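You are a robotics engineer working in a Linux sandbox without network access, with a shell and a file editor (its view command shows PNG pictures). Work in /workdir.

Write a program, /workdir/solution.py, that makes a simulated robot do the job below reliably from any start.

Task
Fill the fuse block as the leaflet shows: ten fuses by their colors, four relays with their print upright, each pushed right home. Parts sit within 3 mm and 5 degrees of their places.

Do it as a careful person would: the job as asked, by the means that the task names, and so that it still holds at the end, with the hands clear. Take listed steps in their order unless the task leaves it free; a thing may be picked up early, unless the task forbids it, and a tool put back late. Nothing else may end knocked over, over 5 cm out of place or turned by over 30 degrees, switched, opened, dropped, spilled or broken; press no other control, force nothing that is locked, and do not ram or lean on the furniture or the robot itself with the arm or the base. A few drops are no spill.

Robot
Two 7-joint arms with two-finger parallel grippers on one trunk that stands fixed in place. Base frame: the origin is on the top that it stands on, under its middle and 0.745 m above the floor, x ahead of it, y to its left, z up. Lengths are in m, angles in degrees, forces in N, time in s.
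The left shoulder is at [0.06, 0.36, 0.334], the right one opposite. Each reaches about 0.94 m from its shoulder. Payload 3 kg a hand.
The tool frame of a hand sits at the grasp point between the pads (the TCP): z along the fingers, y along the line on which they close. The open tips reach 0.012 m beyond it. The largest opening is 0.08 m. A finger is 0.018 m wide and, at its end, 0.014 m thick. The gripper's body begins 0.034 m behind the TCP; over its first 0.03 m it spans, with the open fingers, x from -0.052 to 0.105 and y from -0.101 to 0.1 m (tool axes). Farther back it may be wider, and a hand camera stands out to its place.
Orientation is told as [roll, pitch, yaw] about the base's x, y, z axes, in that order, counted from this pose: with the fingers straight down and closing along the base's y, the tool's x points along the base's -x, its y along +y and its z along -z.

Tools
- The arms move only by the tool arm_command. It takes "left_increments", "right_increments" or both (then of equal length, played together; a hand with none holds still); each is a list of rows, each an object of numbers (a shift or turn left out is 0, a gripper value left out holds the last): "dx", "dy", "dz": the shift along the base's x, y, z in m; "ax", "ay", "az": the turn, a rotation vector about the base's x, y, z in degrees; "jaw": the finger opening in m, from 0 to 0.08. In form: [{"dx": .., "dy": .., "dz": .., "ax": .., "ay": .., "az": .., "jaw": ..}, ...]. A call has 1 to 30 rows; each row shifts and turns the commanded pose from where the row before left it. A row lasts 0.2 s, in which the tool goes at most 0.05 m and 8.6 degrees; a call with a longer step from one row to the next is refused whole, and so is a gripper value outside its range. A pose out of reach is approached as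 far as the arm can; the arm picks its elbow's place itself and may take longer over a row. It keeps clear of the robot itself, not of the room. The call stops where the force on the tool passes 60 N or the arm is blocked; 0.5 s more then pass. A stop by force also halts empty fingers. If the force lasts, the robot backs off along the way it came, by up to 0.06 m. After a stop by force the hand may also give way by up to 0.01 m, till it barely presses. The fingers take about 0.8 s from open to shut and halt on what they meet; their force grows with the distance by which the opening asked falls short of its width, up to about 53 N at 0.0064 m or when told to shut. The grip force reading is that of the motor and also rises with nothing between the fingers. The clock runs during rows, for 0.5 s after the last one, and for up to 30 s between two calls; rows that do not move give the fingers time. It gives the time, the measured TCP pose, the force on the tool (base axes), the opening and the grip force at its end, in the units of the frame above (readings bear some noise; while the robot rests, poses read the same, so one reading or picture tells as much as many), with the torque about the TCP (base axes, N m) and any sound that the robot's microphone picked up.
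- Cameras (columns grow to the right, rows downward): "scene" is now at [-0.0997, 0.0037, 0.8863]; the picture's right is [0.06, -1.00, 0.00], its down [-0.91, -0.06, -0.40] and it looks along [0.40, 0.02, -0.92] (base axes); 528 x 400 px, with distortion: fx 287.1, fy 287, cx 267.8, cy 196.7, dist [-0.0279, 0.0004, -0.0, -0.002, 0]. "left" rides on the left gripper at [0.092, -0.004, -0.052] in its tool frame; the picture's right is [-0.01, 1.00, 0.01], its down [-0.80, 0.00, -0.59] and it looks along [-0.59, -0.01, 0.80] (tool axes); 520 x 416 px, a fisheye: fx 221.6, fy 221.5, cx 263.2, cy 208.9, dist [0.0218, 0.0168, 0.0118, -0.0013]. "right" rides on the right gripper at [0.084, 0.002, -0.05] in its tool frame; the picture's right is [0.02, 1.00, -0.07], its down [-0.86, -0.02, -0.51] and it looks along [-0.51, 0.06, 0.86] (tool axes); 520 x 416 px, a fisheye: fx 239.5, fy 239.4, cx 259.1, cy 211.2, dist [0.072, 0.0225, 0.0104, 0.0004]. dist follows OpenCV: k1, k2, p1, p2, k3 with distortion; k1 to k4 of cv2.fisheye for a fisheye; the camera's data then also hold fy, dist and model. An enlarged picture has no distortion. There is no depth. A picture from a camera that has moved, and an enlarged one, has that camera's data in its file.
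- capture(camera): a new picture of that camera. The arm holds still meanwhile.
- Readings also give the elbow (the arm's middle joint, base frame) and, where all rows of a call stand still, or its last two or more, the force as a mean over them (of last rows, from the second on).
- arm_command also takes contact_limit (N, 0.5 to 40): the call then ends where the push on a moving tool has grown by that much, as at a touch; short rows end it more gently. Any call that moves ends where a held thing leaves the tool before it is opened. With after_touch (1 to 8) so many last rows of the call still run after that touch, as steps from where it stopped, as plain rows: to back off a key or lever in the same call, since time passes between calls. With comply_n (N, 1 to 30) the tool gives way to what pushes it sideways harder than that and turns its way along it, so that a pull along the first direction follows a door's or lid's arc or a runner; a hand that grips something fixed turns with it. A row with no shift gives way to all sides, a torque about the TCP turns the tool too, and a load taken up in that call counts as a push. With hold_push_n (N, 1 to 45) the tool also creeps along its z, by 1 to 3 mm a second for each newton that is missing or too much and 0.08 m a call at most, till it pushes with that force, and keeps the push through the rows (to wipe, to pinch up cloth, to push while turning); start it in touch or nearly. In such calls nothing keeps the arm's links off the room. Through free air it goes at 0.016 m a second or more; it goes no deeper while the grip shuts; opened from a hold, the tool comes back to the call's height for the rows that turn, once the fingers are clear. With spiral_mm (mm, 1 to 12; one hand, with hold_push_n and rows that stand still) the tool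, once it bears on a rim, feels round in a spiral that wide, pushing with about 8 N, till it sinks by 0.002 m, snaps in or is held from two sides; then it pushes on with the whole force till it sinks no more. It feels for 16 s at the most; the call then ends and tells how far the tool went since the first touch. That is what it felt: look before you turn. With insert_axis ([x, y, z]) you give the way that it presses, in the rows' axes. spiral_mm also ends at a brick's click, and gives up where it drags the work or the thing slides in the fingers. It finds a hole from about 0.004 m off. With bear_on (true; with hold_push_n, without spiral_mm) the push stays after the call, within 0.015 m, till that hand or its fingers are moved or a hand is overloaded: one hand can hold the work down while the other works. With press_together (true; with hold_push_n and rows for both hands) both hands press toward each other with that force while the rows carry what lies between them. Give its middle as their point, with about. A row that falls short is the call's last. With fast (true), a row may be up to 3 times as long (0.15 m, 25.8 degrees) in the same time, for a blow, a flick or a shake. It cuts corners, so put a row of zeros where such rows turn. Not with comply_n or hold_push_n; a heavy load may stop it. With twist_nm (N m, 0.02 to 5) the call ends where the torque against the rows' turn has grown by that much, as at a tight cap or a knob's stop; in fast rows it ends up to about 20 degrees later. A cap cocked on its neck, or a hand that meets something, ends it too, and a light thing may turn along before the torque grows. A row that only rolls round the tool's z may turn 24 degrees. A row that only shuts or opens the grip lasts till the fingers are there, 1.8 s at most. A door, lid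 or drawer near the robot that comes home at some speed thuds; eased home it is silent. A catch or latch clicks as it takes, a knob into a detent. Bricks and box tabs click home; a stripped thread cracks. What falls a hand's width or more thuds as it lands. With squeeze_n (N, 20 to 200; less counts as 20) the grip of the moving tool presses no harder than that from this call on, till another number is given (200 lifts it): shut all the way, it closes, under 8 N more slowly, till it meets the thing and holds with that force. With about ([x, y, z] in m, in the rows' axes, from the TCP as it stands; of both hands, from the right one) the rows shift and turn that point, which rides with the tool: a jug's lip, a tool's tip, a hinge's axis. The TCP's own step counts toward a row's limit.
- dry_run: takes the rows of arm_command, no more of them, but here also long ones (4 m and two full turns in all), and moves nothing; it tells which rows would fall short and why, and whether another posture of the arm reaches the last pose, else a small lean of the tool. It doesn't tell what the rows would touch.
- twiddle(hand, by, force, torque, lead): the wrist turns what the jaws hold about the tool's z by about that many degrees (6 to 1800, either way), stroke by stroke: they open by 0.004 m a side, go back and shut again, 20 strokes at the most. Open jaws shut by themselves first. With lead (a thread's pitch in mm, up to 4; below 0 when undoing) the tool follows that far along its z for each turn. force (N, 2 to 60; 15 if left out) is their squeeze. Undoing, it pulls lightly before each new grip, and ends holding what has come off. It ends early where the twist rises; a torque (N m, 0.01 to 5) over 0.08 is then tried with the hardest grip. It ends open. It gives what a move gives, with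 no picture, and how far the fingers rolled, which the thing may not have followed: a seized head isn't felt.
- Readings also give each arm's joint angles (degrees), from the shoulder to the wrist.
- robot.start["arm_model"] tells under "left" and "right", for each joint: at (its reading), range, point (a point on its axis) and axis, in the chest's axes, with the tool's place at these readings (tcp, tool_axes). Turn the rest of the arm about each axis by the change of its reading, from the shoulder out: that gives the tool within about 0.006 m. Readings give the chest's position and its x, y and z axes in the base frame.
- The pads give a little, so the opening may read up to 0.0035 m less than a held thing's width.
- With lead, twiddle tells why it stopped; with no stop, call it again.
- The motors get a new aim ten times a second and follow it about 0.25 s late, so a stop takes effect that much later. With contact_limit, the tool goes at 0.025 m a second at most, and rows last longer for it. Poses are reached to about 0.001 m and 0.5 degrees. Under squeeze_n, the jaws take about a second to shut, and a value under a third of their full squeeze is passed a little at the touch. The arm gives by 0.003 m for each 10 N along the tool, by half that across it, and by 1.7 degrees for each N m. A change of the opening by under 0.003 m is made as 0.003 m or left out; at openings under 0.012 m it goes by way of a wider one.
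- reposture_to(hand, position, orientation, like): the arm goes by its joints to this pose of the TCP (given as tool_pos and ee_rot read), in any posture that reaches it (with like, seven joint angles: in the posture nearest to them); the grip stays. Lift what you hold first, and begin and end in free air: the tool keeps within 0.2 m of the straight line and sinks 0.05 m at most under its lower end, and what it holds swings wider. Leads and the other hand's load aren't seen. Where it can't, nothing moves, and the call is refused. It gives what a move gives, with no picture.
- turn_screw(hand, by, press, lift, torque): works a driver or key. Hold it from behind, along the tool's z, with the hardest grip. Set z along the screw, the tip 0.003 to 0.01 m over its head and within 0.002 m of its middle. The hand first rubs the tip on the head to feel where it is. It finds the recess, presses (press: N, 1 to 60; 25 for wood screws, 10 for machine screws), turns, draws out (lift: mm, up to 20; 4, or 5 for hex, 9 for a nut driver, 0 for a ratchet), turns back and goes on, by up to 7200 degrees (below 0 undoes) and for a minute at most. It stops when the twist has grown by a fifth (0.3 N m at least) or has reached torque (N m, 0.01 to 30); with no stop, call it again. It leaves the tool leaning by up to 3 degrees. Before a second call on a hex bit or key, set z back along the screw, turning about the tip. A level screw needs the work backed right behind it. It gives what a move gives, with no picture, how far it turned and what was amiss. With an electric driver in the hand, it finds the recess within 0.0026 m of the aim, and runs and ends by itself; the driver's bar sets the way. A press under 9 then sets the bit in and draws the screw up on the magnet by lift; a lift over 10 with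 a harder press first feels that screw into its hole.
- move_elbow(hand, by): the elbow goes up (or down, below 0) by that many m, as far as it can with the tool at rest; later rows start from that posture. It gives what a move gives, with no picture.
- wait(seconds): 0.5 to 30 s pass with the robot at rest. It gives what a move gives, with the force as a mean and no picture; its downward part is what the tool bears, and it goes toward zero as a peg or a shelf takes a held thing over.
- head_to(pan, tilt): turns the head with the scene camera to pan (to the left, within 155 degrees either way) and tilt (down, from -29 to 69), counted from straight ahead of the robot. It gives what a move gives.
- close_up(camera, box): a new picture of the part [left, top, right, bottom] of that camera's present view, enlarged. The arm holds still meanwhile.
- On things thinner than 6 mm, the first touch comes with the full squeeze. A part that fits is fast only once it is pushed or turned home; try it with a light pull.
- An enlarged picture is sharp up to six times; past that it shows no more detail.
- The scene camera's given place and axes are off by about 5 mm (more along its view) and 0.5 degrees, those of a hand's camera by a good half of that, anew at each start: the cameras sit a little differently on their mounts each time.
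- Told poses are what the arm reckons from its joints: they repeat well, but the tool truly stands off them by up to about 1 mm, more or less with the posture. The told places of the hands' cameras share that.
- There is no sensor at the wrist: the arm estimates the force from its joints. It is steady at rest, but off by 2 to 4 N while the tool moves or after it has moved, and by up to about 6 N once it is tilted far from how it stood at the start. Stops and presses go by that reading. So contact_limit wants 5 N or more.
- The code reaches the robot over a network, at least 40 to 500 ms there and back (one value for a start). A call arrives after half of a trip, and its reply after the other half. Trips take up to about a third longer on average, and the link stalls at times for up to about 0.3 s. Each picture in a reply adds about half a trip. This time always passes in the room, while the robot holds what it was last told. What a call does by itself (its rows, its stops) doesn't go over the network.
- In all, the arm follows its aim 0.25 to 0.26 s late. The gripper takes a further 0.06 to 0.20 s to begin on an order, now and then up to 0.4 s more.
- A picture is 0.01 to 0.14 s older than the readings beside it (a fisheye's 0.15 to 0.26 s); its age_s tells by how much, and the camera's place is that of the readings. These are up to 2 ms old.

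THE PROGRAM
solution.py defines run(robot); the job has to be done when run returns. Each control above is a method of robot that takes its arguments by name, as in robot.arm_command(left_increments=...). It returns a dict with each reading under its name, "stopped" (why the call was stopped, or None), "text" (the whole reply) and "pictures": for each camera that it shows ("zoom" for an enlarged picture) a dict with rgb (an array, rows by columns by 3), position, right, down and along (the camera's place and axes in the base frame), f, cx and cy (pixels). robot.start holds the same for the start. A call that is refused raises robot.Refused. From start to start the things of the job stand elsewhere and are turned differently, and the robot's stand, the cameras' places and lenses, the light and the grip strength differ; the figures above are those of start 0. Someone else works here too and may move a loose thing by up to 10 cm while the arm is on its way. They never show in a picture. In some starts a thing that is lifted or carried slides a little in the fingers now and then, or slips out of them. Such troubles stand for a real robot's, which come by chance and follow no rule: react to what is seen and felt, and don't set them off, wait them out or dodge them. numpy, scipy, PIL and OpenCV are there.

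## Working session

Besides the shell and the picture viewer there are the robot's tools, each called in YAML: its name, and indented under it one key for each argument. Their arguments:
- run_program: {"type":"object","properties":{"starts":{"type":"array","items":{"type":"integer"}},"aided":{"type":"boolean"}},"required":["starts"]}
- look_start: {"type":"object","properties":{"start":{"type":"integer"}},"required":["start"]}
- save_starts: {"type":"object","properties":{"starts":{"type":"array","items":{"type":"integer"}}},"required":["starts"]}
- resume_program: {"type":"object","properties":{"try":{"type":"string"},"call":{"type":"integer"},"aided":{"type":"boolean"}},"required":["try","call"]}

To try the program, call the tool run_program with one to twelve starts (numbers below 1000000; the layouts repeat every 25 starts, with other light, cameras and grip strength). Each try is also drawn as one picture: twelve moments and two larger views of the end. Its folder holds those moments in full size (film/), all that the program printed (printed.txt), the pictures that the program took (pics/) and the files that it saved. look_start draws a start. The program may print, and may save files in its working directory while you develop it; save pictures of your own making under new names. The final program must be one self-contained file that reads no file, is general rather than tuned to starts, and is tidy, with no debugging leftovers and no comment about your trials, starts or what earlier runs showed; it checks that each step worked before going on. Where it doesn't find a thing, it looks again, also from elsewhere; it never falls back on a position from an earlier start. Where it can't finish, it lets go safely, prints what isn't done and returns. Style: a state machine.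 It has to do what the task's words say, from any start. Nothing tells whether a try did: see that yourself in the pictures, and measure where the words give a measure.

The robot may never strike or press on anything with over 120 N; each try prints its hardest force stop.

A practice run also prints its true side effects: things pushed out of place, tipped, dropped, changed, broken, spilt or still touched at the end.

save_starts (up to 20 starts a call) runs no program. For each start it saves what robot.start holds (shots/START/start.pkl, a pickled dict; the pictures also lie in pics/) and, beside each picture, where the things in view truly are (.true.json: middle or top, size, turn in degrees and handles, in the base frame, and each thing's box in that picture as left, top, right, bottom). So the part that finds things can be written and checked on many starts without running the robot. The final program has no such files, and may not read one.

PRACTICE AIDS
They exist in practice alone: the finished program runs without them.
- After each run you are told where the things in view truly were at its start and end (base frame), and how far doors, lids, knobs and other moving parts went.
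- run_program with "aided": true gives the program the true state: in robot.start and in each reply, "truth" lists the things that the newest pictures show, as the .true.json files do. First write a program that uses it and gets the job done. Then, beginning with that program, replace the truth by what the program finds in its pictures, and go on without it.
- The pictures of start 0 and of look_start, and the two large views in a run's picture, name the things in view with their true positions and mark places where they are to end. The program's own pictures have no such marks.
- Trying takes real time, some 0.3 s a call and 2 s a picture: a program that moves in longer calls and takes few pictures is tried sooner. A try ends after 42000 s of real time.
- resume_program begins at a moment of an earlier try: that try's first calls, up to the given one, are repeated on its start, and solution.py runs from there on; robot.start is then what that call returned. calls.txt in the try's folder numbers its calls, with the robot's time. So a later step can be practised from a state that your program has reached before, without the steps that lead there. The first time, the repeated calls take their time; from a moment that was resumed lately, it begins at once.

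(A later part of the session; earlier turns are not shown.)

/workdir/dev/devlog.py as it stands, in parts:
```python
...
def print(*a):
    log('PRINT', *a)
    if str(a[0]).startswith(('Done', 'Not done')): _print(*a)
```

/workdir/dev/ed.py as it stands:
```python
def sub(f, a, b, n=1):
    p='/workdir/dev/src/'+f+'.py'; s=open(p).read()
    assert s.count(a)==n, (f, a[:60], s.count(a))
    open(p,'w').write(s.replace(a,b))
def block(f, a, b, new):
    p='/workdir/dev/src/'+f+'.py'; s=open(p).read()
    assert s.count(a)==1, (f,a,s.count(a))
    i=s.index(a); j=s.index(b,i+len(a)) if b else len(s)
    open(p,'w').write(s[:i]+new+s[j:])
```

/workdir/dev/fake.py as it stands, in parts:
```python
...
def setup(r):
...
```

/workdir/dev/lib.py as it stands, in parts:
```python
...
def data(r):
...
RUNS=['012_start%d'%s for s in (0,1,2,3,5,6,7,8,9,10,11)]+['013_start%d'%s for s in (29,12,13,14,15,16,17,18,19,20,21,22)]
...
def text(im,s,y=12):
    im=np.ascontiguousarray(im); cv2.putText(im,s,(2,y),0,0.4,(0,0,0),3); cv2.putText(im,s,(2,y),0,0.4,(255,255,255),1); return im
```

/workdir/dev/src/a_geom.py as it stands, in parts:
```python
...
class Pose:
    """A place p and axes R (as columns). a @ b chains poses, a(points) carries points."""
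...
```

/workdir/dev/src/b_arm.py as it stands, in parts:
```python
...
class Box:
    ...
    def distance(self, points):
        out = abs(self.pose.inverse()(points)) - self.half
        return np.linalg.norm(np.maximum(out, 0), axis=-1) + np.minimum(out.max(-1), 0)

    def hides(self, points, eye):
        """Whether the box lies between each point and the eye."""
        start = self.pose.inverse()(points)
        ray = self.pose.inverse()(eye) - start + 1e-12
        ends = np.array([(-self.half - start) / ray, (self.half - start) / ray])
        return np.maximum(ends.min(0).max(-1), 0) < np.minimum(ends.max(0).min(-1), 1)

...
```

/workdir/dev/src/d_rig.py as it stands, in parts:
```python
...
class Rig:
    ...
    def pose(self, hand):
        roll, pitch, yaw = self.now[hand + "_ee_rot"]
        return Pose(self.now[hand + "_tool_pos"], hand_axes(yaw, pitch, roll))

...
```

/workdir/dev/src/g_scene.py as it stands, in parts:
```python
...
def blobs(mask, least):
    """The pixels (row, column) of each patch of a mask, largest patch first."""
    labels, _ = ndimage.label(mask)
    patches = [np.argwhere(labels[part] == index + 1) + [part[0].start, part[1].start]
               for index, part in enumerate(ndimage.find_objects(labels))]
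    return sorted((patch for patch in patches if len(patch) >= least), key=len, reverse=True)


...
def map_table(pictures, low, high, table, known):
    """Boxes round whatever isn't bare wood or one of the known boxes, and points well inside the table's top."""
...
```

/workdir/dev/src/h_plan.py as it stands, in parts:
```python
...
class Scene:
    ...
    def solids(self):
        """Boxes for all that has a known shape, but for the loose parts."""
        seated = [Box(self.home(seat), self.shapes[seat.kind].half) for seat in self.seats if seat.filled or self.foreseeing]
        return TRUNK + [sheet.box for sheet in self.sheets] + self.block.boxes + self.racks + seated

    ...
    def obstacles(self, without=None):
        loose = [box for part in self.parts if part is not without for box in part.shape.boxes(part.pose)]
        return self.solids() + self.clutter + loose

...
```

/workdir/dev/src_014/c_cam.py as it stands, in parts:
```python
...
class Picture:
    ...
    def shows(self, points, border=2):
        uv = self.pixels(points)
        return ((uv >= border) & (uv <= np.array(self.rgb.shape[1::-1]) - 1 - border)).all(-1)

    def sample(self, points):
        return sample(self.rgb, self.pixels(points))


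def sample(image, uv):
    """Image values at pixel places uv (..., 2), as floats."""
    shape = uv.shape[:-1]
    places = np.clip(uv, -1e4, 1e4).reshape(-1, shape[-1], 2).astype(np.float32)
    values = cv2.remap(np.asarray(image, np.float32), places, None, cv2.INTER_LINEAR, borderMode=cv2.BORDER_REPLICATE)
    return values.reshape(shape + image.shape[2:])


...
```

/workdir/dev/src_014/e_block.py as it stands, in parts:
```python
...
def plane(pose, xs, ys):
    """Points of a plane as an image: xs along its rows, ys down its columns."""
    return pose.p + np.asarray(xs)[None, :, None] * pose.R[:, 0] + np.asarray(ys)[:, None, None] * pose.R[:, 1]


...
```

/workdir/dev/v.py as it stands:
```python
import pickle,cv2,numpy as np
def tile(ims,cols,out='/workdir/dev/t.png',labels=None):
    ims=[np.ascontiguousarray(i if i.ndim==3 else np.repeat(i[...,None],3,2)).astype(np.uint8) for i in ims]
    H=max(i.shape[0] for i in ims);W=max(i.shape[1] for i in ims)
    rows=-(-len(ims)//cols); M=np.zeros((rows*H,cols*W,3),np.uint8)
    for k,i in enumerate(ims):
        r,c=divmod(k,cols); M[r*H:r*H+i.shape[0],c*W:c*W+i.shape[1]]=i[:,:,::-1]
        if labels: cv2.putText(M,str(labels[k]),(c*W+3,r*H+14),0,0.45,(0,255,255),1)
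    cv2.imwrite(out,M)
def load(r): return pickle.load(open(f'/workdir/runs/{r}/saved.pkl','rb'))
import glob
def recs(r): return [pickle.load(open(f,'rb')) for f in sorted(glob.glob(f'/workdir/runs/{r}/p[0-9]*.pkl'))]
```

View /workdir/dev/t.png

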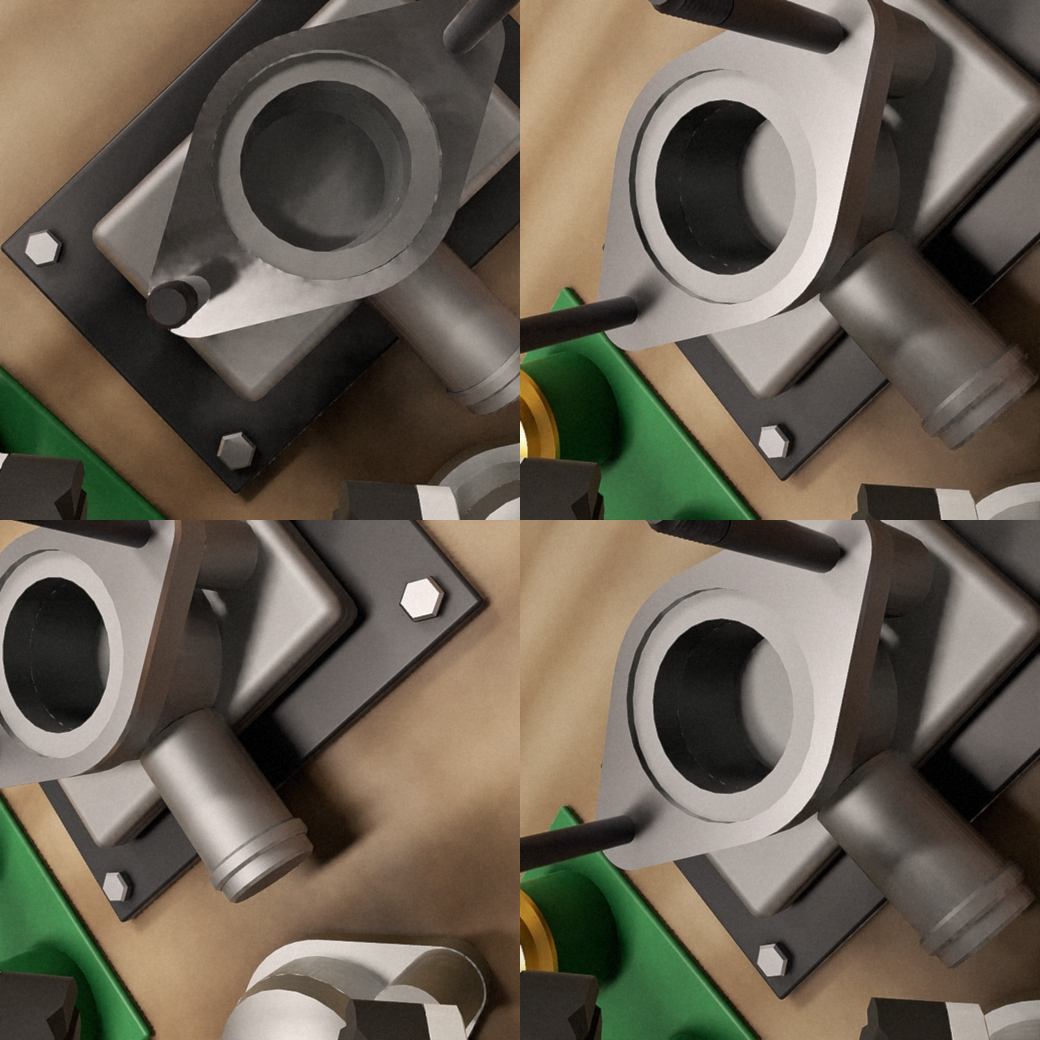

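```bash
cd /workdir/dev; cat > t26.py <<'E'
from lib import *
ims=[];lab=[]
for r in RUNS:
    w=data(r)
    P=[p for p in w['P'].values() if p.pose.p[2]>0.36]
    xs,ys=np.arange(0.72,0.0,-0.004),np.arange(0.85,-0.85,-0.004)
    pts=np.stack([*np.meshgrid(xs,ys,indexing='ij'),np.full((len(xs),len(ys)),0.0)],-1)
    best=np.full(pts.shape[:2],9.);im=np.zeros(pts.shape)
    for p in P:
        d=np.linalg.norm(pts-p.pose.p,axis=-1)+(0.4 if p.k is not None else 0)
        m=p.shows(pts,8)&(d<best); im[m]=p.sample(pts)[m]; best[m]=d[m]
    im=im.astype(np.uint8)
    for s in w['shs']: cv2.circle(im,(int((0.85-s.pose.p[1])/0.004),int((0.72-s.pose.p[0])/0.004)),4,(255,0,255),-1)
    ims.append(im);lab.append(r[9:])
    print(r,w['blk'].pose.p[:2].round(2),[(s.pose.p[:2].round(2),np.round(s.size,2)) for s in w['shs']])
tile(ims,4,labels=lab)
E
python t26.py
```

```text
012_start0 [ 0.28 -0.07] [(array([0.43, 0.09]), array([0.43, 0.31])), (array([0.43, 0.57]), array([0.43, 0.31]))]
012_start1 [ 0.35 -0.46] [(array([ 0.52, -0.51]), array([0.41, 0.3 ])), (array([0.52, 0.18]), array([0.41, 0.3 ]))]
012_start2 [ 0.29 -0.5 ] [(array([ 0.46, -0.45]), array([0.42, 0.31])), (array([0.54, 0.12]), array([0.43, 0.31]))]
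012_start3 [ 0.3  -0.13] [(array([ 0.51, -0.1 ]), array([0.42, 0.31])), (array([0.54, 0.49]), array([0.42, 0.31]))]
012_start5 [ 0.31 -0.05] [(array([ 0.5 , -0.09]), array([0.45, 0.33])), (array([0.49, 0.59]), array([0.45, 0.33]))]
012_start6 [ 0.28 -0.05] [(array([0.42, 0.6 ]), array([0.46, 0.34])), (array([ 0.46, -0.05]), array([0.45, 0.33]))]
012_start7 [ 0.3  -0.12] [(array([0.59, 0.48]), array([0.41, 0.3 ])), (array([ 0.5 , -0.06]), array([0.41, 0.3 ]))]
012_start8 [ 0.33 -0.1 ] [(array([0.48, 0.54]), array([0.46, 0.33])), (array([ 0.54, -0.05]), array([0.45, 0.33]))]
012_start9 [ 0.28 -0.1 ] [(array([0.56, 0.5 ]), array([0.41, 0.3 ])), (array([ 0.52, -0.17]), array([0.4 , 0.29]))]
012_start10 [ 0.33 -0.08] [(array([0.57, 0.53]), array([0.41, 0.3 ])), (array([ 0.52, -0.04]), array([0.41, 0.3 ]))]
012_start11 [ 0.27 -0.15] [(array([ 0.46, -0.27]), array([0.43, 0.31])), (array([0.55, 0.45]), array([0.43, 0.31]))]
013_start29 [ 0.27 -0.08] [(array([ 0.42, -0.1 ]), array([0.41, 0.3 ])), (array([0.47, 0.55]), array([0.41, 0.3 ]))]
013_start12 [ 0.32 -0.1 ] [(array([0.56, 0.52]), array([0.46, 0.33])), (array([ 0.52, -0.11]), array([0.46, 0.33]))]
013_start13 [ 0.32 -0.07] [(array([ 0.55, -0.13]), array([0.43, 0.31])), (array([0.52, 0.55]), array([0.44, 0.32]))]
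013_start14 [ 0.29 -0.08] [(array([0.47, 0.02]), array([0.42, 0.3 ])), (array([0.46, 0.57]), array([0.42, 0.31]))]
013_start15 [ 0.31 -0.1 ] [(array([0.61, 0.49]), array([0.39, 0.29])), (array([ 0.52, -0.04]), array([0.4 , 0.29]))]
013_start16 [ 0.31 -0.1 ] [(array([ 0.53, -0.12]), array([0.41, 0.3 ])), (array([0.52, 0.54]), array([0.41, 0.3 ]))]
013_start17 [ 0.3  -0.12] [(array([0.55, 0.5 ]), array([0.42, 0.31])), (array([ 0.43, -0.25]), array([0.42, 0.31]))]
013_start18 [ 0.3  -0.14] [(array([0.51, 0.49]), array([0.42, 0.3 ])), (array([ 0.52, -0.06]), array([0.42, 0.3 ]))]
013_start19 [ 0.32 -0.15] [(array([0.48, 0.5 ]), array([0.39, 0.29])), (array([ 0.5 , -0.17]), array([0.39, 0.29]))]
013_start20 [ 0.3 -0.2] [(array([ 0.47, -0.26]), array([0.39, 0.29])), (array([0.55, 0.41]), array([0.4 , 0.29]))]
013_start21 [ 0.3  -0.09] [(array([0.47, 0.55]), array([0.44, 0.32])), (array([ 0.49, -0.17]), array([0.45, 0.33]))]
013_start22 [ 0.29 -0.4 ] [(array([ 0.47, -0.38]), array([0.41, 0.3 ])), (array([0.53, 0.22]), array([0.41, 0.3 ]))]
```

View /workdir/dev/t.png

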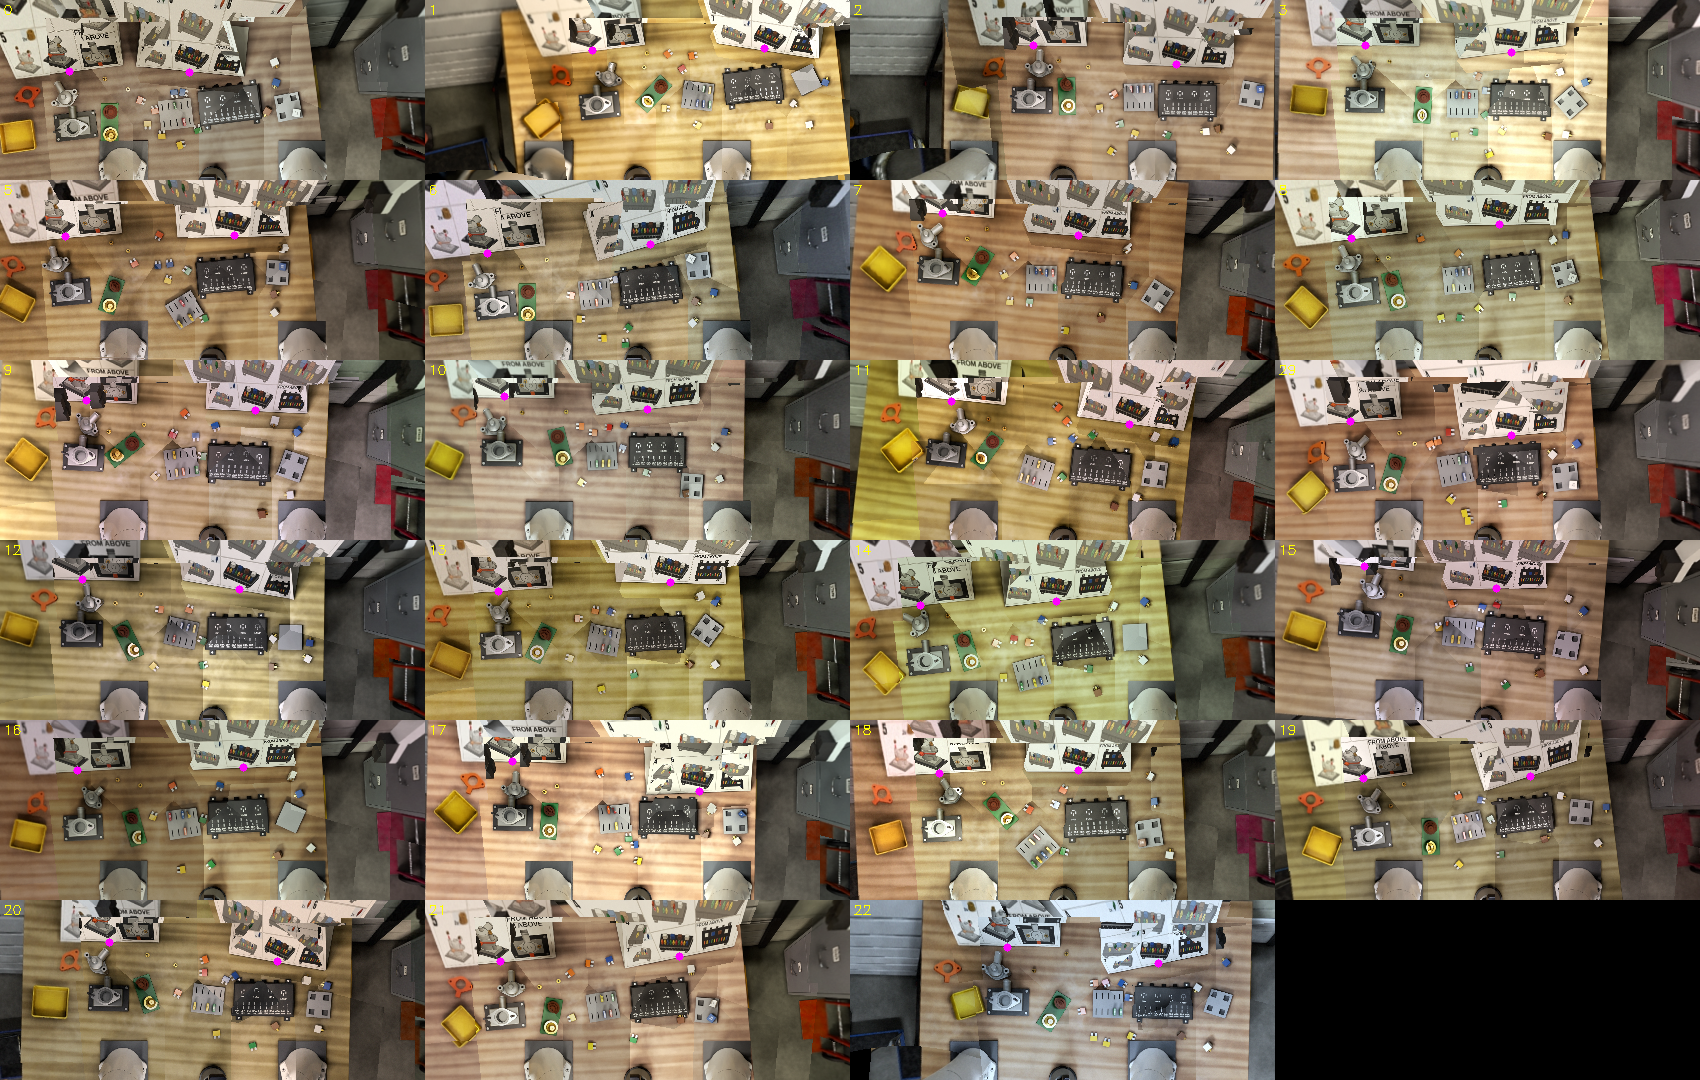

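```bash
cd /workdir/runs; for n in 7498 7575; do sed -n "$((n-12)),$((n-1))p" 019_start2/log.txt | cut -c1-170; echo; done; awk '/^== LAY/{s=1} /^== (CHOOSE|SURVEY|PICK|RECOVER)/{s=0} s&&/arm_c/{print}' 019_start2/log.txt | python3 -c "
import sys,re
last=None
for l in sys.stdin:
    m=re.search(r'arm_c (.) \[(.*?)\]',l); p=[float(x) for x in m.group(2).split(',')]
    if p[2]<0.03:
        k=(m.group(1),round(p[0],2),round(p[1],2))
        if k!=last: print(k,end=' ')
        last=k
"; cat ../dev/t13.py; cat ../dev/fake.py
```

```text
   #5628 9192.6 arm_c l [0.4299, -0.2069, 0.0046] [0.1, -0.1, -60.1] 0.027 [0.1, -0.3, 1.0] [51, 50, 6, 93, -8, 36, 1]  
   #5629 9194.9 arm_c l [0.4301, -0.2066, 0.1241] [-0.1, 0.2, -60.0] 0.027 [0.3, 0.0, -0.9] [49, 37, 8, 97, -6, 46, 0]  
   #5630 close_up left [143, 177, 337, 364] wall 10291 cpu 1994
  GRIP 0.56 [ 0.2  0.5 -1. ] [0.1 0.3 0.3] *
  GRIP 0.55 [-0.   0.6 -0.9] [ 0.1  0.1 -0. ] 
  GRIP 0.53 [-12.5  -0.9  14.5] [-0.5 35.6  3.1] 
== LAY fuse 2 from the left
   #5631 9199.6 repos l [0.4503, -0.1672, 0.1243] [0.1, -0.3, -60.0] 0.027 [0.7, 0.0, -0.7] [46, 33, 7, 103, -6, 43, -2] dq 1 
   #5632 9200.5 arm_c l [0.45, -0.1674, 0.1241] [0.2, -0.3, -60.1] 0.027 [0.4, 0.0, -0.7] [46, 33, 7, 103, -6, 43, -2]  
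   #5633 9202.2 arm_c l [0.4494, -0.1678, 0.0406] [0.2, -0.3, -60.1] 0.027 [-0.7, 0.5, 0.0] [47, 43, 6, 101, -8, 35, -1]  
   #5634 9204.8 arm_c l [0.4499, -0.1676, 0.0125] [0.2, -0.3, -60.1] 0.027 [0.4, -0.6, 0.4] [47, 46, 6, 100, -8, 33, -1]  stopped in row 9 (left hand): TOUCH; the command
PRINT LAY: something lies where the part was to go

   #5683 9298.5 arm_c l [0.4101, -0.1553, 0.0055] [-0.1, 0.1, -30.3] 0.027 [0.8, 0.0, 0.3] [44, 44, 11, 107, -15, 30, 35]  
   #5684 9301.0 arm_c l [0.4098, -0.1554, 0.1243] [-0.1, 0.2, -30.3] 0.027 [-0.6, 0.4, -0.6] [41, 29, 14, 110, -11, 40, 32]  
   #5685 close_up left [143, 177, 337, 364] wall 10402 cpu 2005
  GRIP 0.57 [ 0.2  0.5 -0.1] [0.5 0.5 0.4] *
  GRIP 0.56 [ 0.2  0.5 -0.1] [0.3 0.5 0.3] 
  GRIP 0.54 [-0.3  0.6 -9. ] [ -0.4 -33.7  -0.1] 
== LAY fuse 2 from the left
   #5686 9305.2 repos l [0.4396, -0.1469, 0.1246] [0.4, -0.3, -29.8] 0.027 [0.2, -0.1, 0.0] [40, 31, 13, 108, -11, 41, 30] dq 1 
   #5687 9306.1 arm_c l [0.4396, -0.1467, 0.1246] [0.4, -0.3, -29.9] 0.027 [0.4, -0.1, 0.1] [40, 30, 13, 108, -11, 41, 30]  
   #5688 9307.8 arm_c l [0.4406, -0.1472, 0.0411] [0.4, -0.4, -29.9] 0.027 [-1.1, 0.0, -0.3] [42, 40, 11, 106, -14, 34, 32]  
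   #5689 9310.2 arm_c l [0.4404, -0.1468, 0.0138] [0.5, -0.3, -29.9] 0.027 [0.3, 0.2, -0.4] [42, 44, 10, 105, -14, 31, 33]  stopped in row 9 (left hand): TOUCH; the comma
PRINT LAY: something lies where the part was to go

('r', 0.42, -0.18) ('l', 0.42, -0.18) ('r', 0.5, -0.17) ('l', 0.42, -0.18) ('l', 0.15, -0.12) ('l', 0.21, -0.11) ('l', 0.15, -0.12) ('l', 0.21, -0.11) ('l', 0.37, -0.13) ('r', 0.42, -0.18) ('l', 0.37, -0.13) ('r', 0.42, -0.18) ('l', 0.21, -0.11) ('r', 0.42, -0.18) ('r', 0.41, -0.13) ('l', 0.37, -0.13) ('l', 0.42, -0.18) ('l', 0.28, -0.2) ('l', 0.49, -0.17) ('l', 0.47, -0.15) ('l', 0.18, -0.15) ('l', 0.24, -0.12) ('l', 0.38, -0.13) ('l', 0.32, -0.13) ('l', 0.24, -0.13) ('l', 0.19, -0.09) ('l', 0.24, -0.13) ('l', 0.38, -0.13) ('l', 0.19, -0.08) ('l', 0.19, -0.09) ('r', 0.46, -0.14) ('l', 0.41, -0.17) ('l', 0.43, -0.21) ('l', 0.45, -0.17) ('l', 0.36, -0.2) ('l', 0.41, -0.16) ('l', 0.44, -0.15) ('l', 0.35, -0.19) ('l', 0.39, -0.18) ('l', 0.42, -0.18) ('l', 0.37, -0.2) ('l', 0.28, -0.16) ('l', 0.26, -0.15) ('l', 0.35, -0.19) ('l', 0.22, -0.16) ('l', 0.24, -0.15) ('l', 0.35, -0.17) ('l', 0.32, -0.21) ('l', 0.34, -0.17) ('l', 0.31, -0.21) ('l', 0.33, -0.17) ('l', 0.22, -0.15) ('l', 0.24, -0.14) ('l', 0.3, -0.14) ('l', 0.33, -0.14) ('l', 0.28, -0.14) ('l', 0.35, -0.18) ('l', 0.27, -0.13) ('l', 0.12, -0.12) ('l', 0.28, -0.16) ('l', 0.26, -0.15) ('l', 0.35, -0.19) ('l', 0.28, -0.16) ('l', 0.26, -0.15) ('l', 0.35, -0.19) ('l', 0.21, -0.16) ('l', 0.34, -0.18) ('l', 0.21, -0.16) ('l', 0.23, -0.15) ('l', 0.24, -0.15) ('l', 0.35, -0.18) ('r', 0.11, -0.64) ('r', 0.21, -0.68) ('l', 0.48, -0.11) ('r', 0.24, -0.68) ('r', 0.23, -0.74) ('l', 0.43, -0.31) ('r', 0.23, -0.74) ('r', 0.24, -0.68) ('r', 0.18, -0.69) ('l', 0.42, -0.25) ('l', 0.24, -0.18) ('l', 0.25, -0.18) ('l',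 0.19, -0.18) ('l', 0.3, -0.2) ('l', 0.23, -0.19) ('l', 0.19, -0.18) ('l', 0.38, -0.12) ('r', 0.46, -0.11) ('l', 0.27, -0.19) ('l', 0.26, -0.21) ('l', 0.5, -0.17) ('l', 0.27, -0.19) ('l', 0.26, -0.21) ('l', 0.43, -0.25) ('l', 0.43, -0.31) ('r', 0.42, -0.25) ('r', 0.46, -0.11) ('r', 0.47, -0.05) ('l', 0.46, -0.11) ('l', 0.23, -0.13) ('l', 0.31, -0.12) ('l', 0.38, -0.12) ('l', 0.28, -0.19) ('l', 0.28, -0.18) ('l', 0.43, -0.25) ('l', 0.43, -0.31) ('l', 0.46, -0.11) ('l', 0.38, -0.11) ('l', 0.38, -0.12) ('l', 0.29, -0.19) ('l', 0.28, -0.19) ('l', 0.19, 0.0) ('l', 0.38, -0.12) ('l', 0.31, -0.12) ('l', 0.28, -0.19) from lib import *
res=pickle.load(open('res0.pkl','rb'))+pickle.load(open('res1.pkl','rb'))
ims=[]
for r in RUNS[int(sys.argv[1])::2]:
    w=data(r); b=w['blk']; ps=[w['P'][n] for n in w['marks']['survey'] if w['P'][n].k is None]
    low=[0.03,b.pose.p[1]-0.45]; high=[0.6,b.pose.p[1]+0.65]; known=[b.box]+TRUNK+[s.box for s in w['shs']]+[Box(Pose([0.03,0.36*s,-0.01]),np.array([0.125,0.095,0.01])) for s in (1,-1)]
    t=time.time(); o=[]
    for name,half in (('rack',(64,58)),('holder',(48,52))):
        half=np.array(half)*MM*b.scale; c=sorted(find_tops(ps,low,high,b.table+0.018*b.scale,half),reverse=True)
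        tr=[x for x in w['truth'] if name in x['name']]; sec=[x[0] for x in c if np.hypot(x[1]-c[0][1],x[2]-c[0][2])>0.04]
        o.append('%.2f/%.2f e%.1f'%(c[0][0],max(sec,default=0),min([1000*np.hypot(*(np.array(x['centre'][:2])-c[0][1:3])) for x in tr],default=-1)))
        known.append(Box(Pose([c[0][1],c[0][2],b.table+.009],turn(UP,c[0][3])),np.r_[half,.009]))
    for x in res:
        if x['r']==r:
            sh=(fuse_shape if 'fuse' in x['t']['name'] else relay_shape)(b.scale); known.append(Box(Pose(*x['q']).backed(sh.pin_length/2),sh.half+[0,0,sh.pin_length/2]))
    t1=time.time(); g=Ground(ps,low,high,b.table,known); print(r[9:],*o,'%.1f %.1f'%(t1-t,time.time()-t1))
    im=(np.exp(g.image)-10).clip(0,255); im[g.heights>0]=im[g.heights>0]*0.4+np.outer(g.heights[g.heights>0]/0.06,[150,0,0])+[0,0,150]; im[(g.room>0.01)&(g.room<0.014)]=[0,255,255]
    ims.append(text(im.transpose(1,0,2)[::-1,::-1].astype(np.uint8),r))
tile(ims,3,out='t%s.png'%sys.argv[1])
from lib import *
class FakeRobot:
    def __init__(s,r): s.start=pickle.load(open(f'/workdir/runs/{r}/start.pkl','rb'))
res=pickle.load(open('res0.pkl','rb'))+pickle.load(open('res1.pkl','rb'))
import os
def setup(r):
    rig=Rig(FakeRobot(r)); c=f'/workdir/dev/cache_{r}.pkl'
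    if not os.path.exists(c):
        w=data(r); b=w['blk']; sc=Scene(b,w['shs']); ps=[w['P'][n] for n in w['marks']['survey'] if w['P'][n].k is None]
        low=[0.03,b.pose.p[1]-0.45]; high=[0.6,b.pose.p[1]+0.65]
        s=min(w['shs'],key=lambda s:s.pose.p[1]); a,c2=[w['P'][n] for n in w['marks']['leaf']]; sc.seats=read_steps(a,s,read_plan(c2,s))
        sc.racks=find_racks(ps,low,high,b)
        for x in res:
            if x['r']==r:
                sh=sc.shapes[x['t']['name'].split()[-1]]; q=Pose(*x['q']); L=[w['P'][n] for n in w['marks']['look'][x['i']]]
                if sh.name=='relay': q=upright_print(L,sh,q) or q
                sc.parts.append(Part(sh,q,x['s2'],Fitter(L,q.p).colour(sh,q))); sc.parts[-1].name=x['t']['colour']
        sc.clutter,sc.spots=map_table(ps,low,high,b.table,sc.obstacles())
        pickle.dump(sc,open(c,'wb'))
    old=pickle.load(open(c,'rb')); sc=Scene(old.block,old.sheets)
    for k in ('seats','parts','racks','clutter','spots'): setattr(sc,k,getattr(old,k))
    for p in sc.parts: p.shape=sc.shapes[p.shape.name]
    rig.obstacles=TRUNK+[s.box for s in sc.sheets]+[wall(max(s.pose.p[0] for s in sc.sheets)+0.15)]
    return None,rig,sc,Planner(rig,sc)
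if __name__=='__main__':
  for r in (RUNS[int(sys.argv[1])::2] if len(sys.argv[1])==1 else sys.argv[1:]):
    w,rig,sc,pl=setup(r); o=[]; t=time.time()
    def tag(p,q,a):
        t={'fit':'.','move':'M','pinch':'P','wipe':'W1' if a.opening else 'W2'}[a.job] if a else 'X'
        if a.cost>7 or q is not p or t[0] in 'PW': t+=':%s%.0f%s(%.2f,%.2f)'%('n'*(q is not p),a.cost,p.shape.name[0],*p.pose.p[:2])
        return t
    for p in list(sc.parts):
        if pl.cramped(p): o.append('!'+tag(p,*pl.fetch(p,None))); sc.parts.remove(p)
    for seat in sc.seats:
        p=sc.matches().get(seat)
        if p: o.append(tag(p,*pl.fetch(p,seat))); sc.parts.remove(p)
        seat.filled=True; pl.forget()
    print(r[9:],'%ds'%(time.time()-t),*o,flush=True)
```

```bash
cd /workdir/dev; sed -n 1,60p src/e_block.py | head -80; cat > t27.py <<'E'
from fake import *
ims=[]
for r in RUNS[:12] if sys.argv[1]=='0' else RUNS[12:]:
    w=data(r); _,rig,sc,pl=setup(r); b=sc.block; ps=[w['P'][n] for n in w['marks']['survey'] if w['P'][n].k is None]
    low, high = np.array([[-0.04, -0.5], [0.64, 0.75]]) + [0, b.pose.p[1]]
    sc.clutter=[]; t=time.time()
    cl,spots=map_table(ps,low,high,b.table,sc.obstacles())
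    step=0.0025; xs,ys=np.arange(high[0],low[0],-step),np.arange(high[1],low[1],-step)
    pts=np.stack([*np.meshgrid(xs,ys,indexing='ij'),np.full((len(xs),len(ys)),b.table+.005)],-1)
    best=np.full(pts.shape[:2],9.);im=np.zeros(pts.shape)
    for p in ps:
        d=np.linalg.norm(pts-p.pose.p,axis=-1); m=p.shows(pts,8)&(d<best); im[m]=p.sample(pts)[m]; best[m]=d[m]
    im=im.astype(np.uint8)
    px=lambda p:(int((high[1]-p[1])/step),int((high[0]-p[0])/step))
    for c in cl: cv2.rectangle(im,px(c.pose.p-c.half),px(c.pose.p+c.half),(255,0,0) if c.half[2]>0.07 else (0,255,255) if c.half[2]>0.03 else (0,0,255),1)
    ims.append(text(im,r[9:]+' %d %.1fs'%(len(cl),time.time()-t)))
tile(ims,3)
E
python t27.py 0
```

```text
# ---------------------------------------------------------------- the block and the leaflet

# The block's frame: origin on its top amid the fuse row, x to the right along that row, y toward the relays.
BLOCK_HEIGHT = 0.0403
BLOCK_MIDDLE, BLOCK_HALF = np.array([0, 0.026, -0.02]), np.array([0.121, 0.066, 0.02])
SEATS = {"relay": np.array([[(i - 1.5) * 0.056, 0.0579, 0] for i in range(4)]),
         "fuse": np.array([[(i - 4.5) * 0.022, 0, 0] for i in range(10)])}
# The outlines printed round the slots: x, y, width, length.
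SLOTS = np.array([[x, y + dy * MM, 3.3 * MM, 10.2 * MM] for x, y, _ in SEATS["fuse"] for dy in (-8.2, 8.2)]
                 + [[x + dx * MM, y + dy * MM, w * MM, h * MM] for x, y, _ in SEATS["relay"] for dx, dy, w, h in
                    ((-8.4, 0, 3.1, 8.3), (8.4, 0, 3.1, 8.3), (0, 8.6, 8.3, 3.1), (0, -6.4, 3.1, 8.3))])
SLOT_MIDDLES = np.c_[SLOTS[:, :2], np.zeros(len(SLOTS))]
SHEET_SIZE, SHEET_LEAN = np.array([0.42, 0.306]), 60.0
PLAN_PANEL = (0.62, 0.66, 1.02, 1.0)


@dataclass
class Block:
    pose: Pose
    scale: float = 1.0

    @property
    def table(self):
        return self.pose.p[2] - BLOCK_HEIGHT * self.scale

    @property
    def boxes(self):
        """The body, the four lugs and the three cable stubs."""
        pieces = [(BLOCK_MIDDLE, BLOCK_HALF + [2 * MM, 2 * MM, 0])]
        pieces += [(BLOCK_MIDDLE + [x, y, -0.016], [0.012, 0.011, 0.004]) for x, y in grid((-0.098, 0.098), (-0.076, 0.076))]
        pieces += [(BLOCK_MIDDLE + [x, 0.072, -0.005], [0.01, 0.008, 0.015]) for x in (-0.049, 0, 0.049)]
        return [Box(Pose(self.at(middle), self.pose.R), np.array(half) * self.scale) for middle, half in pieces]

    def at(self, points):
        return self.pose(np.asarray(points) * self.scale)


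def plane(pose, xs, ys):
    """Points of a plane as an image: xs along its rows, ys down its columns."""
    return pose.p + np.asarray(xs)[None, :, None] * pose.R[:, 0] + np.asarray(ys)[:, None, None] * pose.R[:, 1]


def span(half, step):
    count = int(round(half / step))
    return np.arange(-count, count + 1) * step


def blur(image, sigma):
    return cv2.GaussianBlur(np.asarray(image, np.float32), (0, 0), sigma)


def best_match(image, template):
    """How well a template fits at best, and there its shift (column, row) from the middle of the image."""
    scores = cv2.matchTemplate(np.asarray(image, np.float32), np.asarray(template, np.float32), cv2.TM_CCOEFF_NORMED)
    _, score, _, (col, row) = cv2.minMaxLoc(scores[1:-1, 1:-1])
    near = scores[row:row + 3, col:col + 3]
    fine = [np.clip((a - c) / min(2 * (a - 2 * b + c), -1e-9), -1, 1) for a, b, c in (near[1], near[:, 1])]
    return score, np.array([col, row]) + 1 + fine - (np.array(scores.shape[::-1]) - 1) / 2
```

View /workdir/dev/t.png

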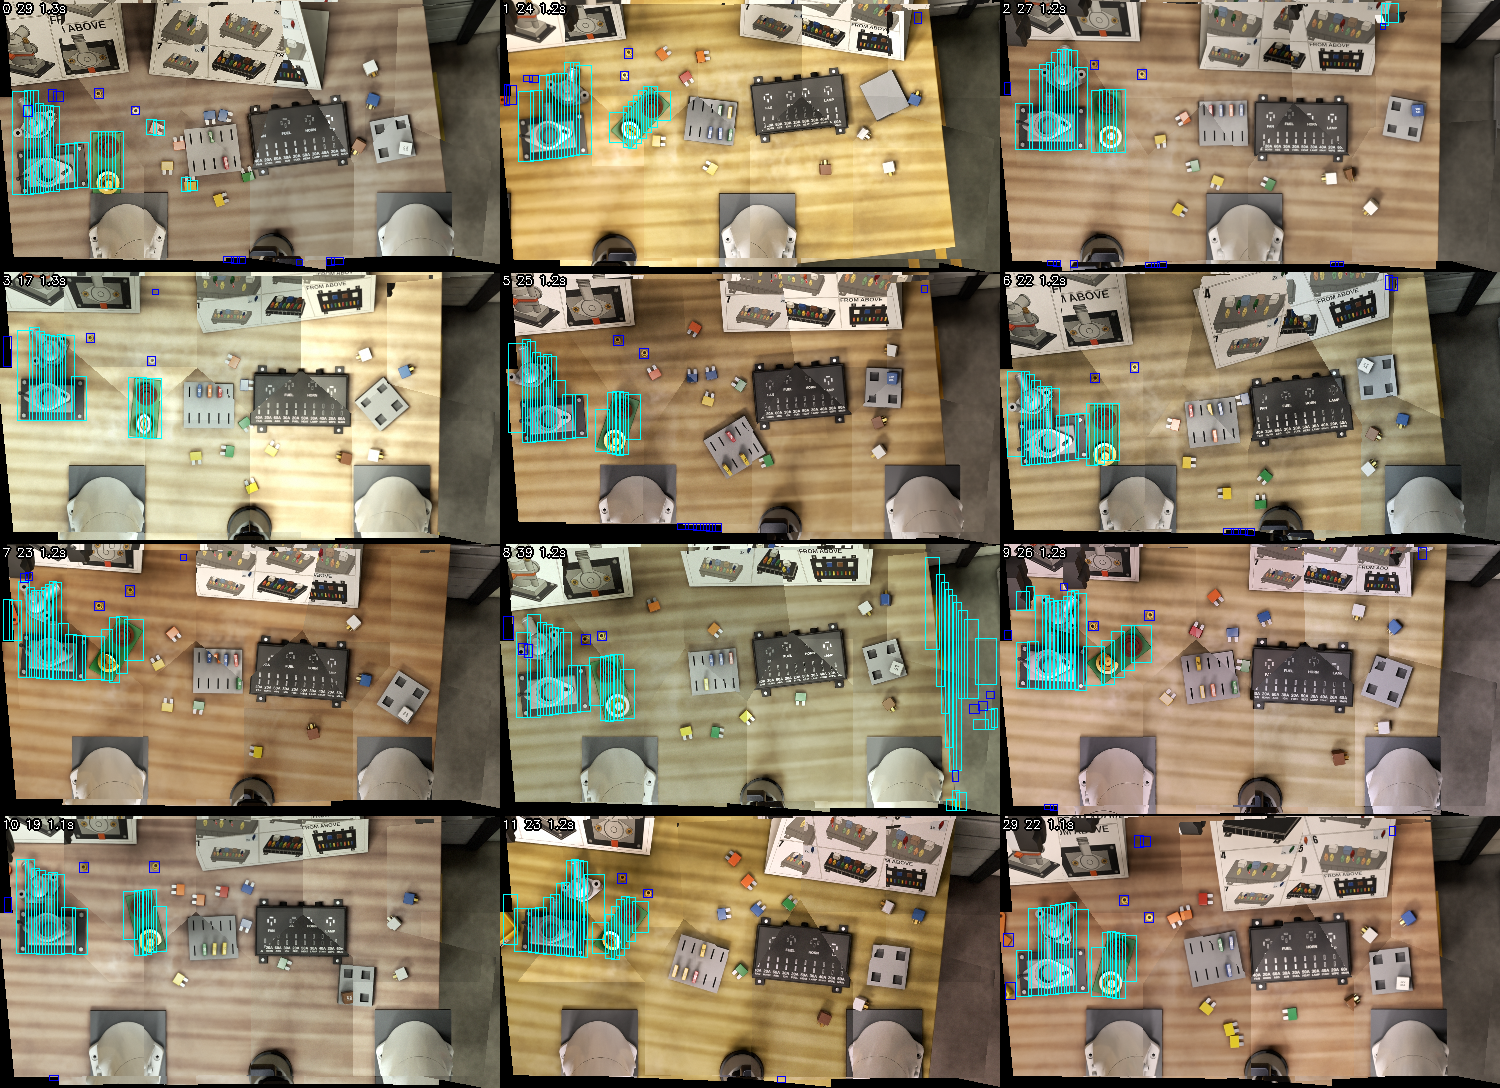

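```bash
cd /workdir/dev; python - <<'E'
from ed import *
block('g_scene','def map_table(',None,'''class TableMap:
    """The table from above: where it is bare wood, and where something stands that isn't known."""
    STEP = 2.5 * MM

    def __init__(self, pictures, low, high, table, known):
        self.table = table
        self.points = plane(Pose([0, 0, table + 0.01]), *(np.arange(a, b, self.STEP) for a, b in zip(low, high)))
        layers = np.full((len(pictures), *self.points.shape), np.inf, np.float32)
        for layer, picture in zip(layers, pictures):
            seen = picture.shows(self.points)
            layer[seen] = np.log(picture.sample(self.points)[seen] / picture.mount.white + 10)
        views = np.isfinite(layers).sum(0, keepdims=True)
        image = np.nan_to_num(np.take_along_axis(np.sort(layers, 0), views // 2, 0)[0], posinf=0)
        wood = free = ~self.taken(known) & (views[0, ..., 0] > 0)
        for _ in range(5):
            off = image - np.median(image[wood], 0)
            spread = np.cov(off[wood].T) + 0.1 ** 2 + 0.015 ** 2 * np.eye(3)
            strange = np.sqrt((off @ np.linalg.inv(spread) * off).sum(-1))
            wood = free & (strange < np.percentile(strange[free], 60))
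        self.bare = ndimage.binary_opening(strange < 4.5, iterations=2)
        outline = cv2.convexHull(blobs(self.bare, 1)[0][:, ::-1].astype(np.int32))
        top = cv2.fillConvexPoly(np.zeros(self.bare.shape, np.uint8), outline, 1)
        self.inside = ndimage.distance_transform_edt(np.pad(top, 1))[1:-1, 1:-1] * self.STEP

    def taken(self, known):
        covered = np.any([box.hides(self.points - 0.01 * UP, 50 * UP) for box in known], 0)
        return ndimage.binary_dilation(covered, iterations=6)

    def foreign(self, known):
        return ndimage.binary_opening((self.inside > 0.01) & ~self.bare & ~self.taken(known))

    def box(self, patch, margin, height):
        places = self.points[tuple(patch.T)][:, :2]
        return Box(Pose([*(places.min(0) + places.max(0)) / 2, self.table]), np.r_[np.ptp(places, axis=0) / 2 + margin, height])

    def bulky(self, known):
        """Boxes round the things that are so wide that they may well be tall."""
        solid = ndimage.binary_fill_holes(ndimage.binary_closing(self.foreign(known), iterations=2))
        cores = (ndimage.distance_transform_edt(solid) * self.STEP > 0.045) & (self.inside > 0.07)
        return [self.box(core, 0.05, 0.15) for core in blobs(cores, 1)]

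    def clutter(self, known):
        boxes = []
        for patch in blobs(self.foreign(known), 6):
            height = min(1.2 * self.STEP * min(cv2.minAreaRect(patch.astype(np.int32))[1]), 0.058)
            boxes += [self.box(strip, 4 * MM, height) for strip in np.array_split(patch, 1 + np.ptp(patch[:, 0]) // 8)]
        return boxes

    def spots(self):
        """Points well inside the table's top."""
        return self.points[::4, ::4][self.inside[::4, ::4] > 0.07]
''')
E
cat > t27.py <<'E'
from fake import *
ims=[]
for r in RUNS:
    w=data(r); _,rig,sc,pl=setup(r); b=sc.block; ps=[w['P'][n] for n in w['marks']['survey'] if w['P'][n].k is None]
    low, high = np.array([[-0.04, -0.5], [0.64, 0.75]]) + [0, b.pose.p[1]]
    sc.clutter=[]; t=time.time()
    m=TableMap(ps,low,high,b.table,sc.solids()); cl=m.bulky(sc.solids())
    solid = ndimage.binary_fill_holes(ndimage.binary_closing(m.foreign(sc.solids()), iterations=2)); d=ndimage.distance_transform_edt(solid)*2.5*(m.inside>0.07)
    y=m.points[...,1]-b.pose.p[1]
    print(r[9:],'housing %.0f other %.0f'%(d[y>0.52].max(),d[y<0.47].max()),[((c.pose.p[:2]-[0,b.pose.p[1]]).round(2).tolist(),c.half[:2].round(2).tolist()) for c in cl], 'nearest part %.2f'%min(c.distance(p.pose.p) for c in cl for p in sc.parts) if cl else None)
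E
python t27.py
cat > t28.py <<'E'
from lib import *
w=data('012_start2'); ps=[w['P'][n] for n in w['marks']['survey'] if w['P'][n].k is None]; T=w['blk'].table
ps=[p for p in ps if p.shows(np.array([[0.28,0.1,0.1],[0.48,0.1,0.05],[0.3,-0.03,0.05]]),10).all()]
print([p.pose.p.round(2) for p in ps]); ims=[]
for h in (0.04,0.055,0.07,0.085,0.1,0.115,0.13,0.145):
    pts=plane(Pose([0,0,T+h]),np.arange(0.24,0.54,.0008),np.arange(-0.08,0.22,.0008))
    ims.append(np.mean([p.sample(pts) for p in (ps[0],ps[-1])],0))
tile(ims,4,labels=(40,55,70,85,100,115,130,145))
E
python t28.py
```

```text
0 housing 56 other 28 [([0.22, 0.62], [0.06, 0.09])] nearest part 0.20
1 housing 61 other 35 [([0.31, 0.62], [0.07, 0.08])] nearest part 0.17
2 housing 62 other 30 [([0.33, 0.62], [0.07, 0.09])] nearest part 0.18
3 housing 62 other 35 [([0.34, 0.62], [0.07, 0.08])] nearest part 0.29
5 housing 59 other 34 [([0.28, 0.62], [0.07, 0.08])] nearest part 0.17
6 housing 58 other 18 [([0.22, 0.61], [0.06, 0.09]), ([0.22, 0.5], [0.05, 0.05]), ([0.22, 0.5], [0.05, 0.05])] nearest part 0.14
7 housing 60 other 36 [([0.37, 0.61], [0.07, 0.08])] nearest part 0.17
8 housing 61 other 49 [([0.28, 0.62], [0.07, 0.09]), ([0.36, -0.4], [0.06, 0.05])] nearest part 0.10
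9 housing 62 other 37 [([0.34, 0.62], [0.07, 0.09])] nearest part 0.20
10 housing 65 other 35 [([0.37, 0.62], [0.08, 0.09])] nearest part 0.23
11 housing 57 other 34 [([0.35, 0.61], [0.06, 0.08])] nearest part 0.22
29 housing 62 other 36 [([0.26, 0.62], [0.07, 0.09])] nearest part 0.22
12 housing 62 other 36 [([0.36, 0.62], [0.07, 0.09])] nearest part 0.21
13 housing 62 other 36 [([0.31, 0.62], [0.07, 0.09])] nearest part 0.19
14 housing 57 other 36 [([0.24, 0.62], [0.06, 0.09])] nearest part 0.18
15 housing 60 other 36 [([0.39, 0.61], [0.07, 0.09])] nearest part 0.23
16 housing 60 other 34 [([0.3, 0.62], [0.07, 0.08])] nearest part 0.20
17 housing 62 other 32 [([0.34, 0.62], [0.07, 0.08])] nearest part 0.26
18 housing 52 other 34 [([0.29, 0.62], [0.06, 0.08])] nearest part 0.27
19 housing 55 other 35 [([0.26, 0.62], [0.06, 0.08])] nearest part 0.25
20 housing 62 other 35 [([0.34, 0.62], [0.07, 0.09])] nearest part 0.19
21 housing 56 other 35 [([0.26, 0.62], [0.06, 0.08])] nearest part 0.19
22 housing 69 other 36 [([0.35, 0.62], [0.1, 0.09]), ([0.43, 0.66], [0.06, 0.06]), ([0.4, 0.64], [0.05, 0.05]), ([0.41, 0.64], [0.05, 0.05]), ([0.42, 0.65], [0.05, 0.05])] nearest part 0.21
[array([0.27, 0.02, 0.45])]
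```

View /workdir/dev/t.png

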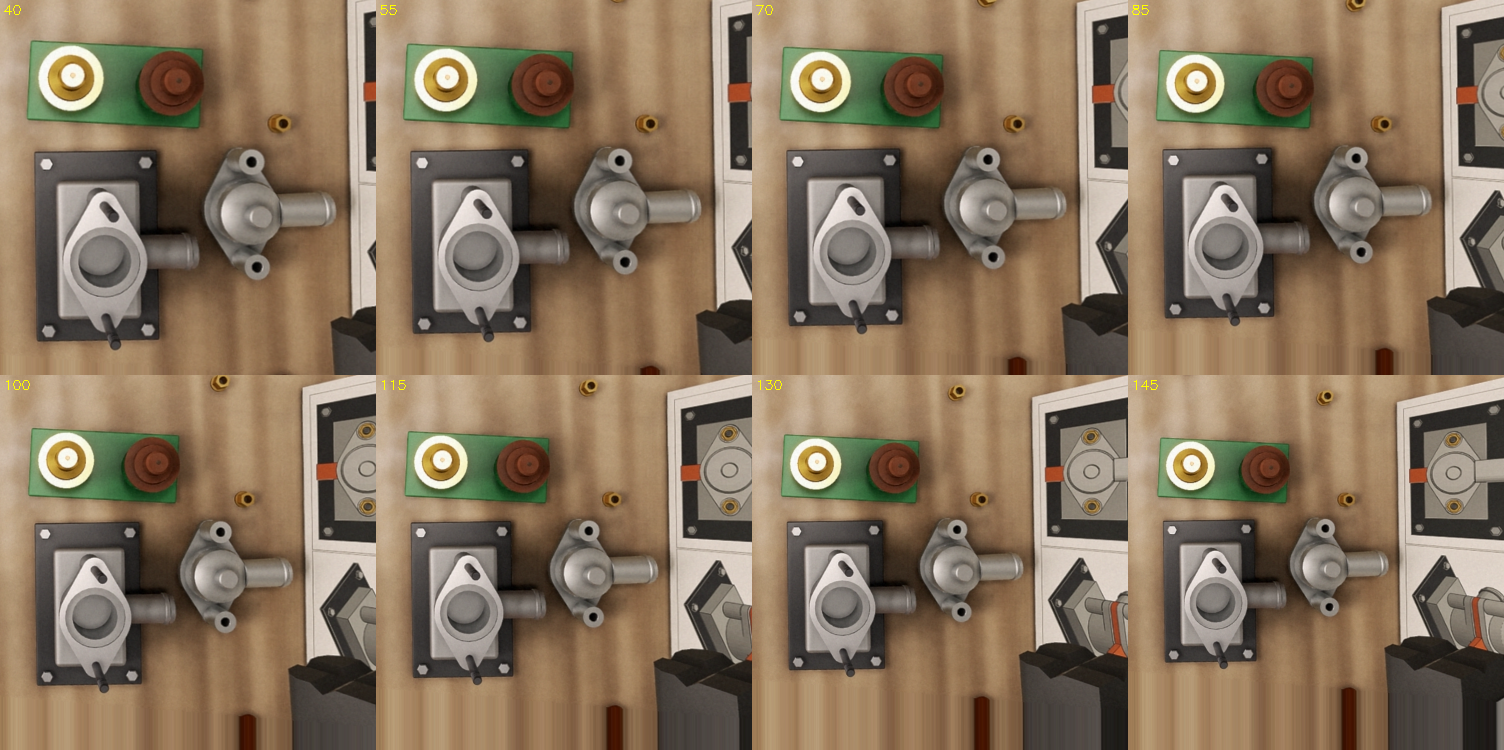

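```bash
cd /workdir/dev; cat > t28.py <<'E'
from lib import *
w=data('012_start2'); ps=[w['P'][n] for n in w['marks']['survey'] if w['P'][n].k is None]; T=w['blk'].table
a=[p for p in ps if p.shows(np.array([[0.3,0.1,0.1],[0.46,0.1,0.05]]),10).all()]; b=[p for p in ps if p.shows(np.array([[0.28,-0.02,0.05],[0.38,-0.02,0.05]]),10).all()]
print([p.pose.p.round(2) for p in a],[p.pose.p.round(2) for p in b]); ims=[]
H=(0.04,0.05,0.06,0.07,0.085,0.1,0.115,0.13)
for h in H:
    p1=plane(Pose([0,0,T+h]),np.arange(0.24,0.52,.001),np.arange(-0.07,0.03,.001));p2=plane(Pose([0,0,T+h]),np.arange(0.24,0.52,.001),np.arange(0.03,0.2,.001))
    ims.append(np.vstack([np.mean([p.sample(p1) for p in (b[0],b[-1])],0),np.mean([p.sample(p2) for p in (a[0],a[-1])],0)]))
tile(ims,4,labels=H)
E
python t28.py
```

```text
[array([0.27, 0.02, 0.45])] [array([ 0.37, -0.14,  0.45]), array([ 0.37, -0.14,  0.45]), array([0.27, 0.02, 0.45]), array([0.27, 0.02, 0.45])]
```

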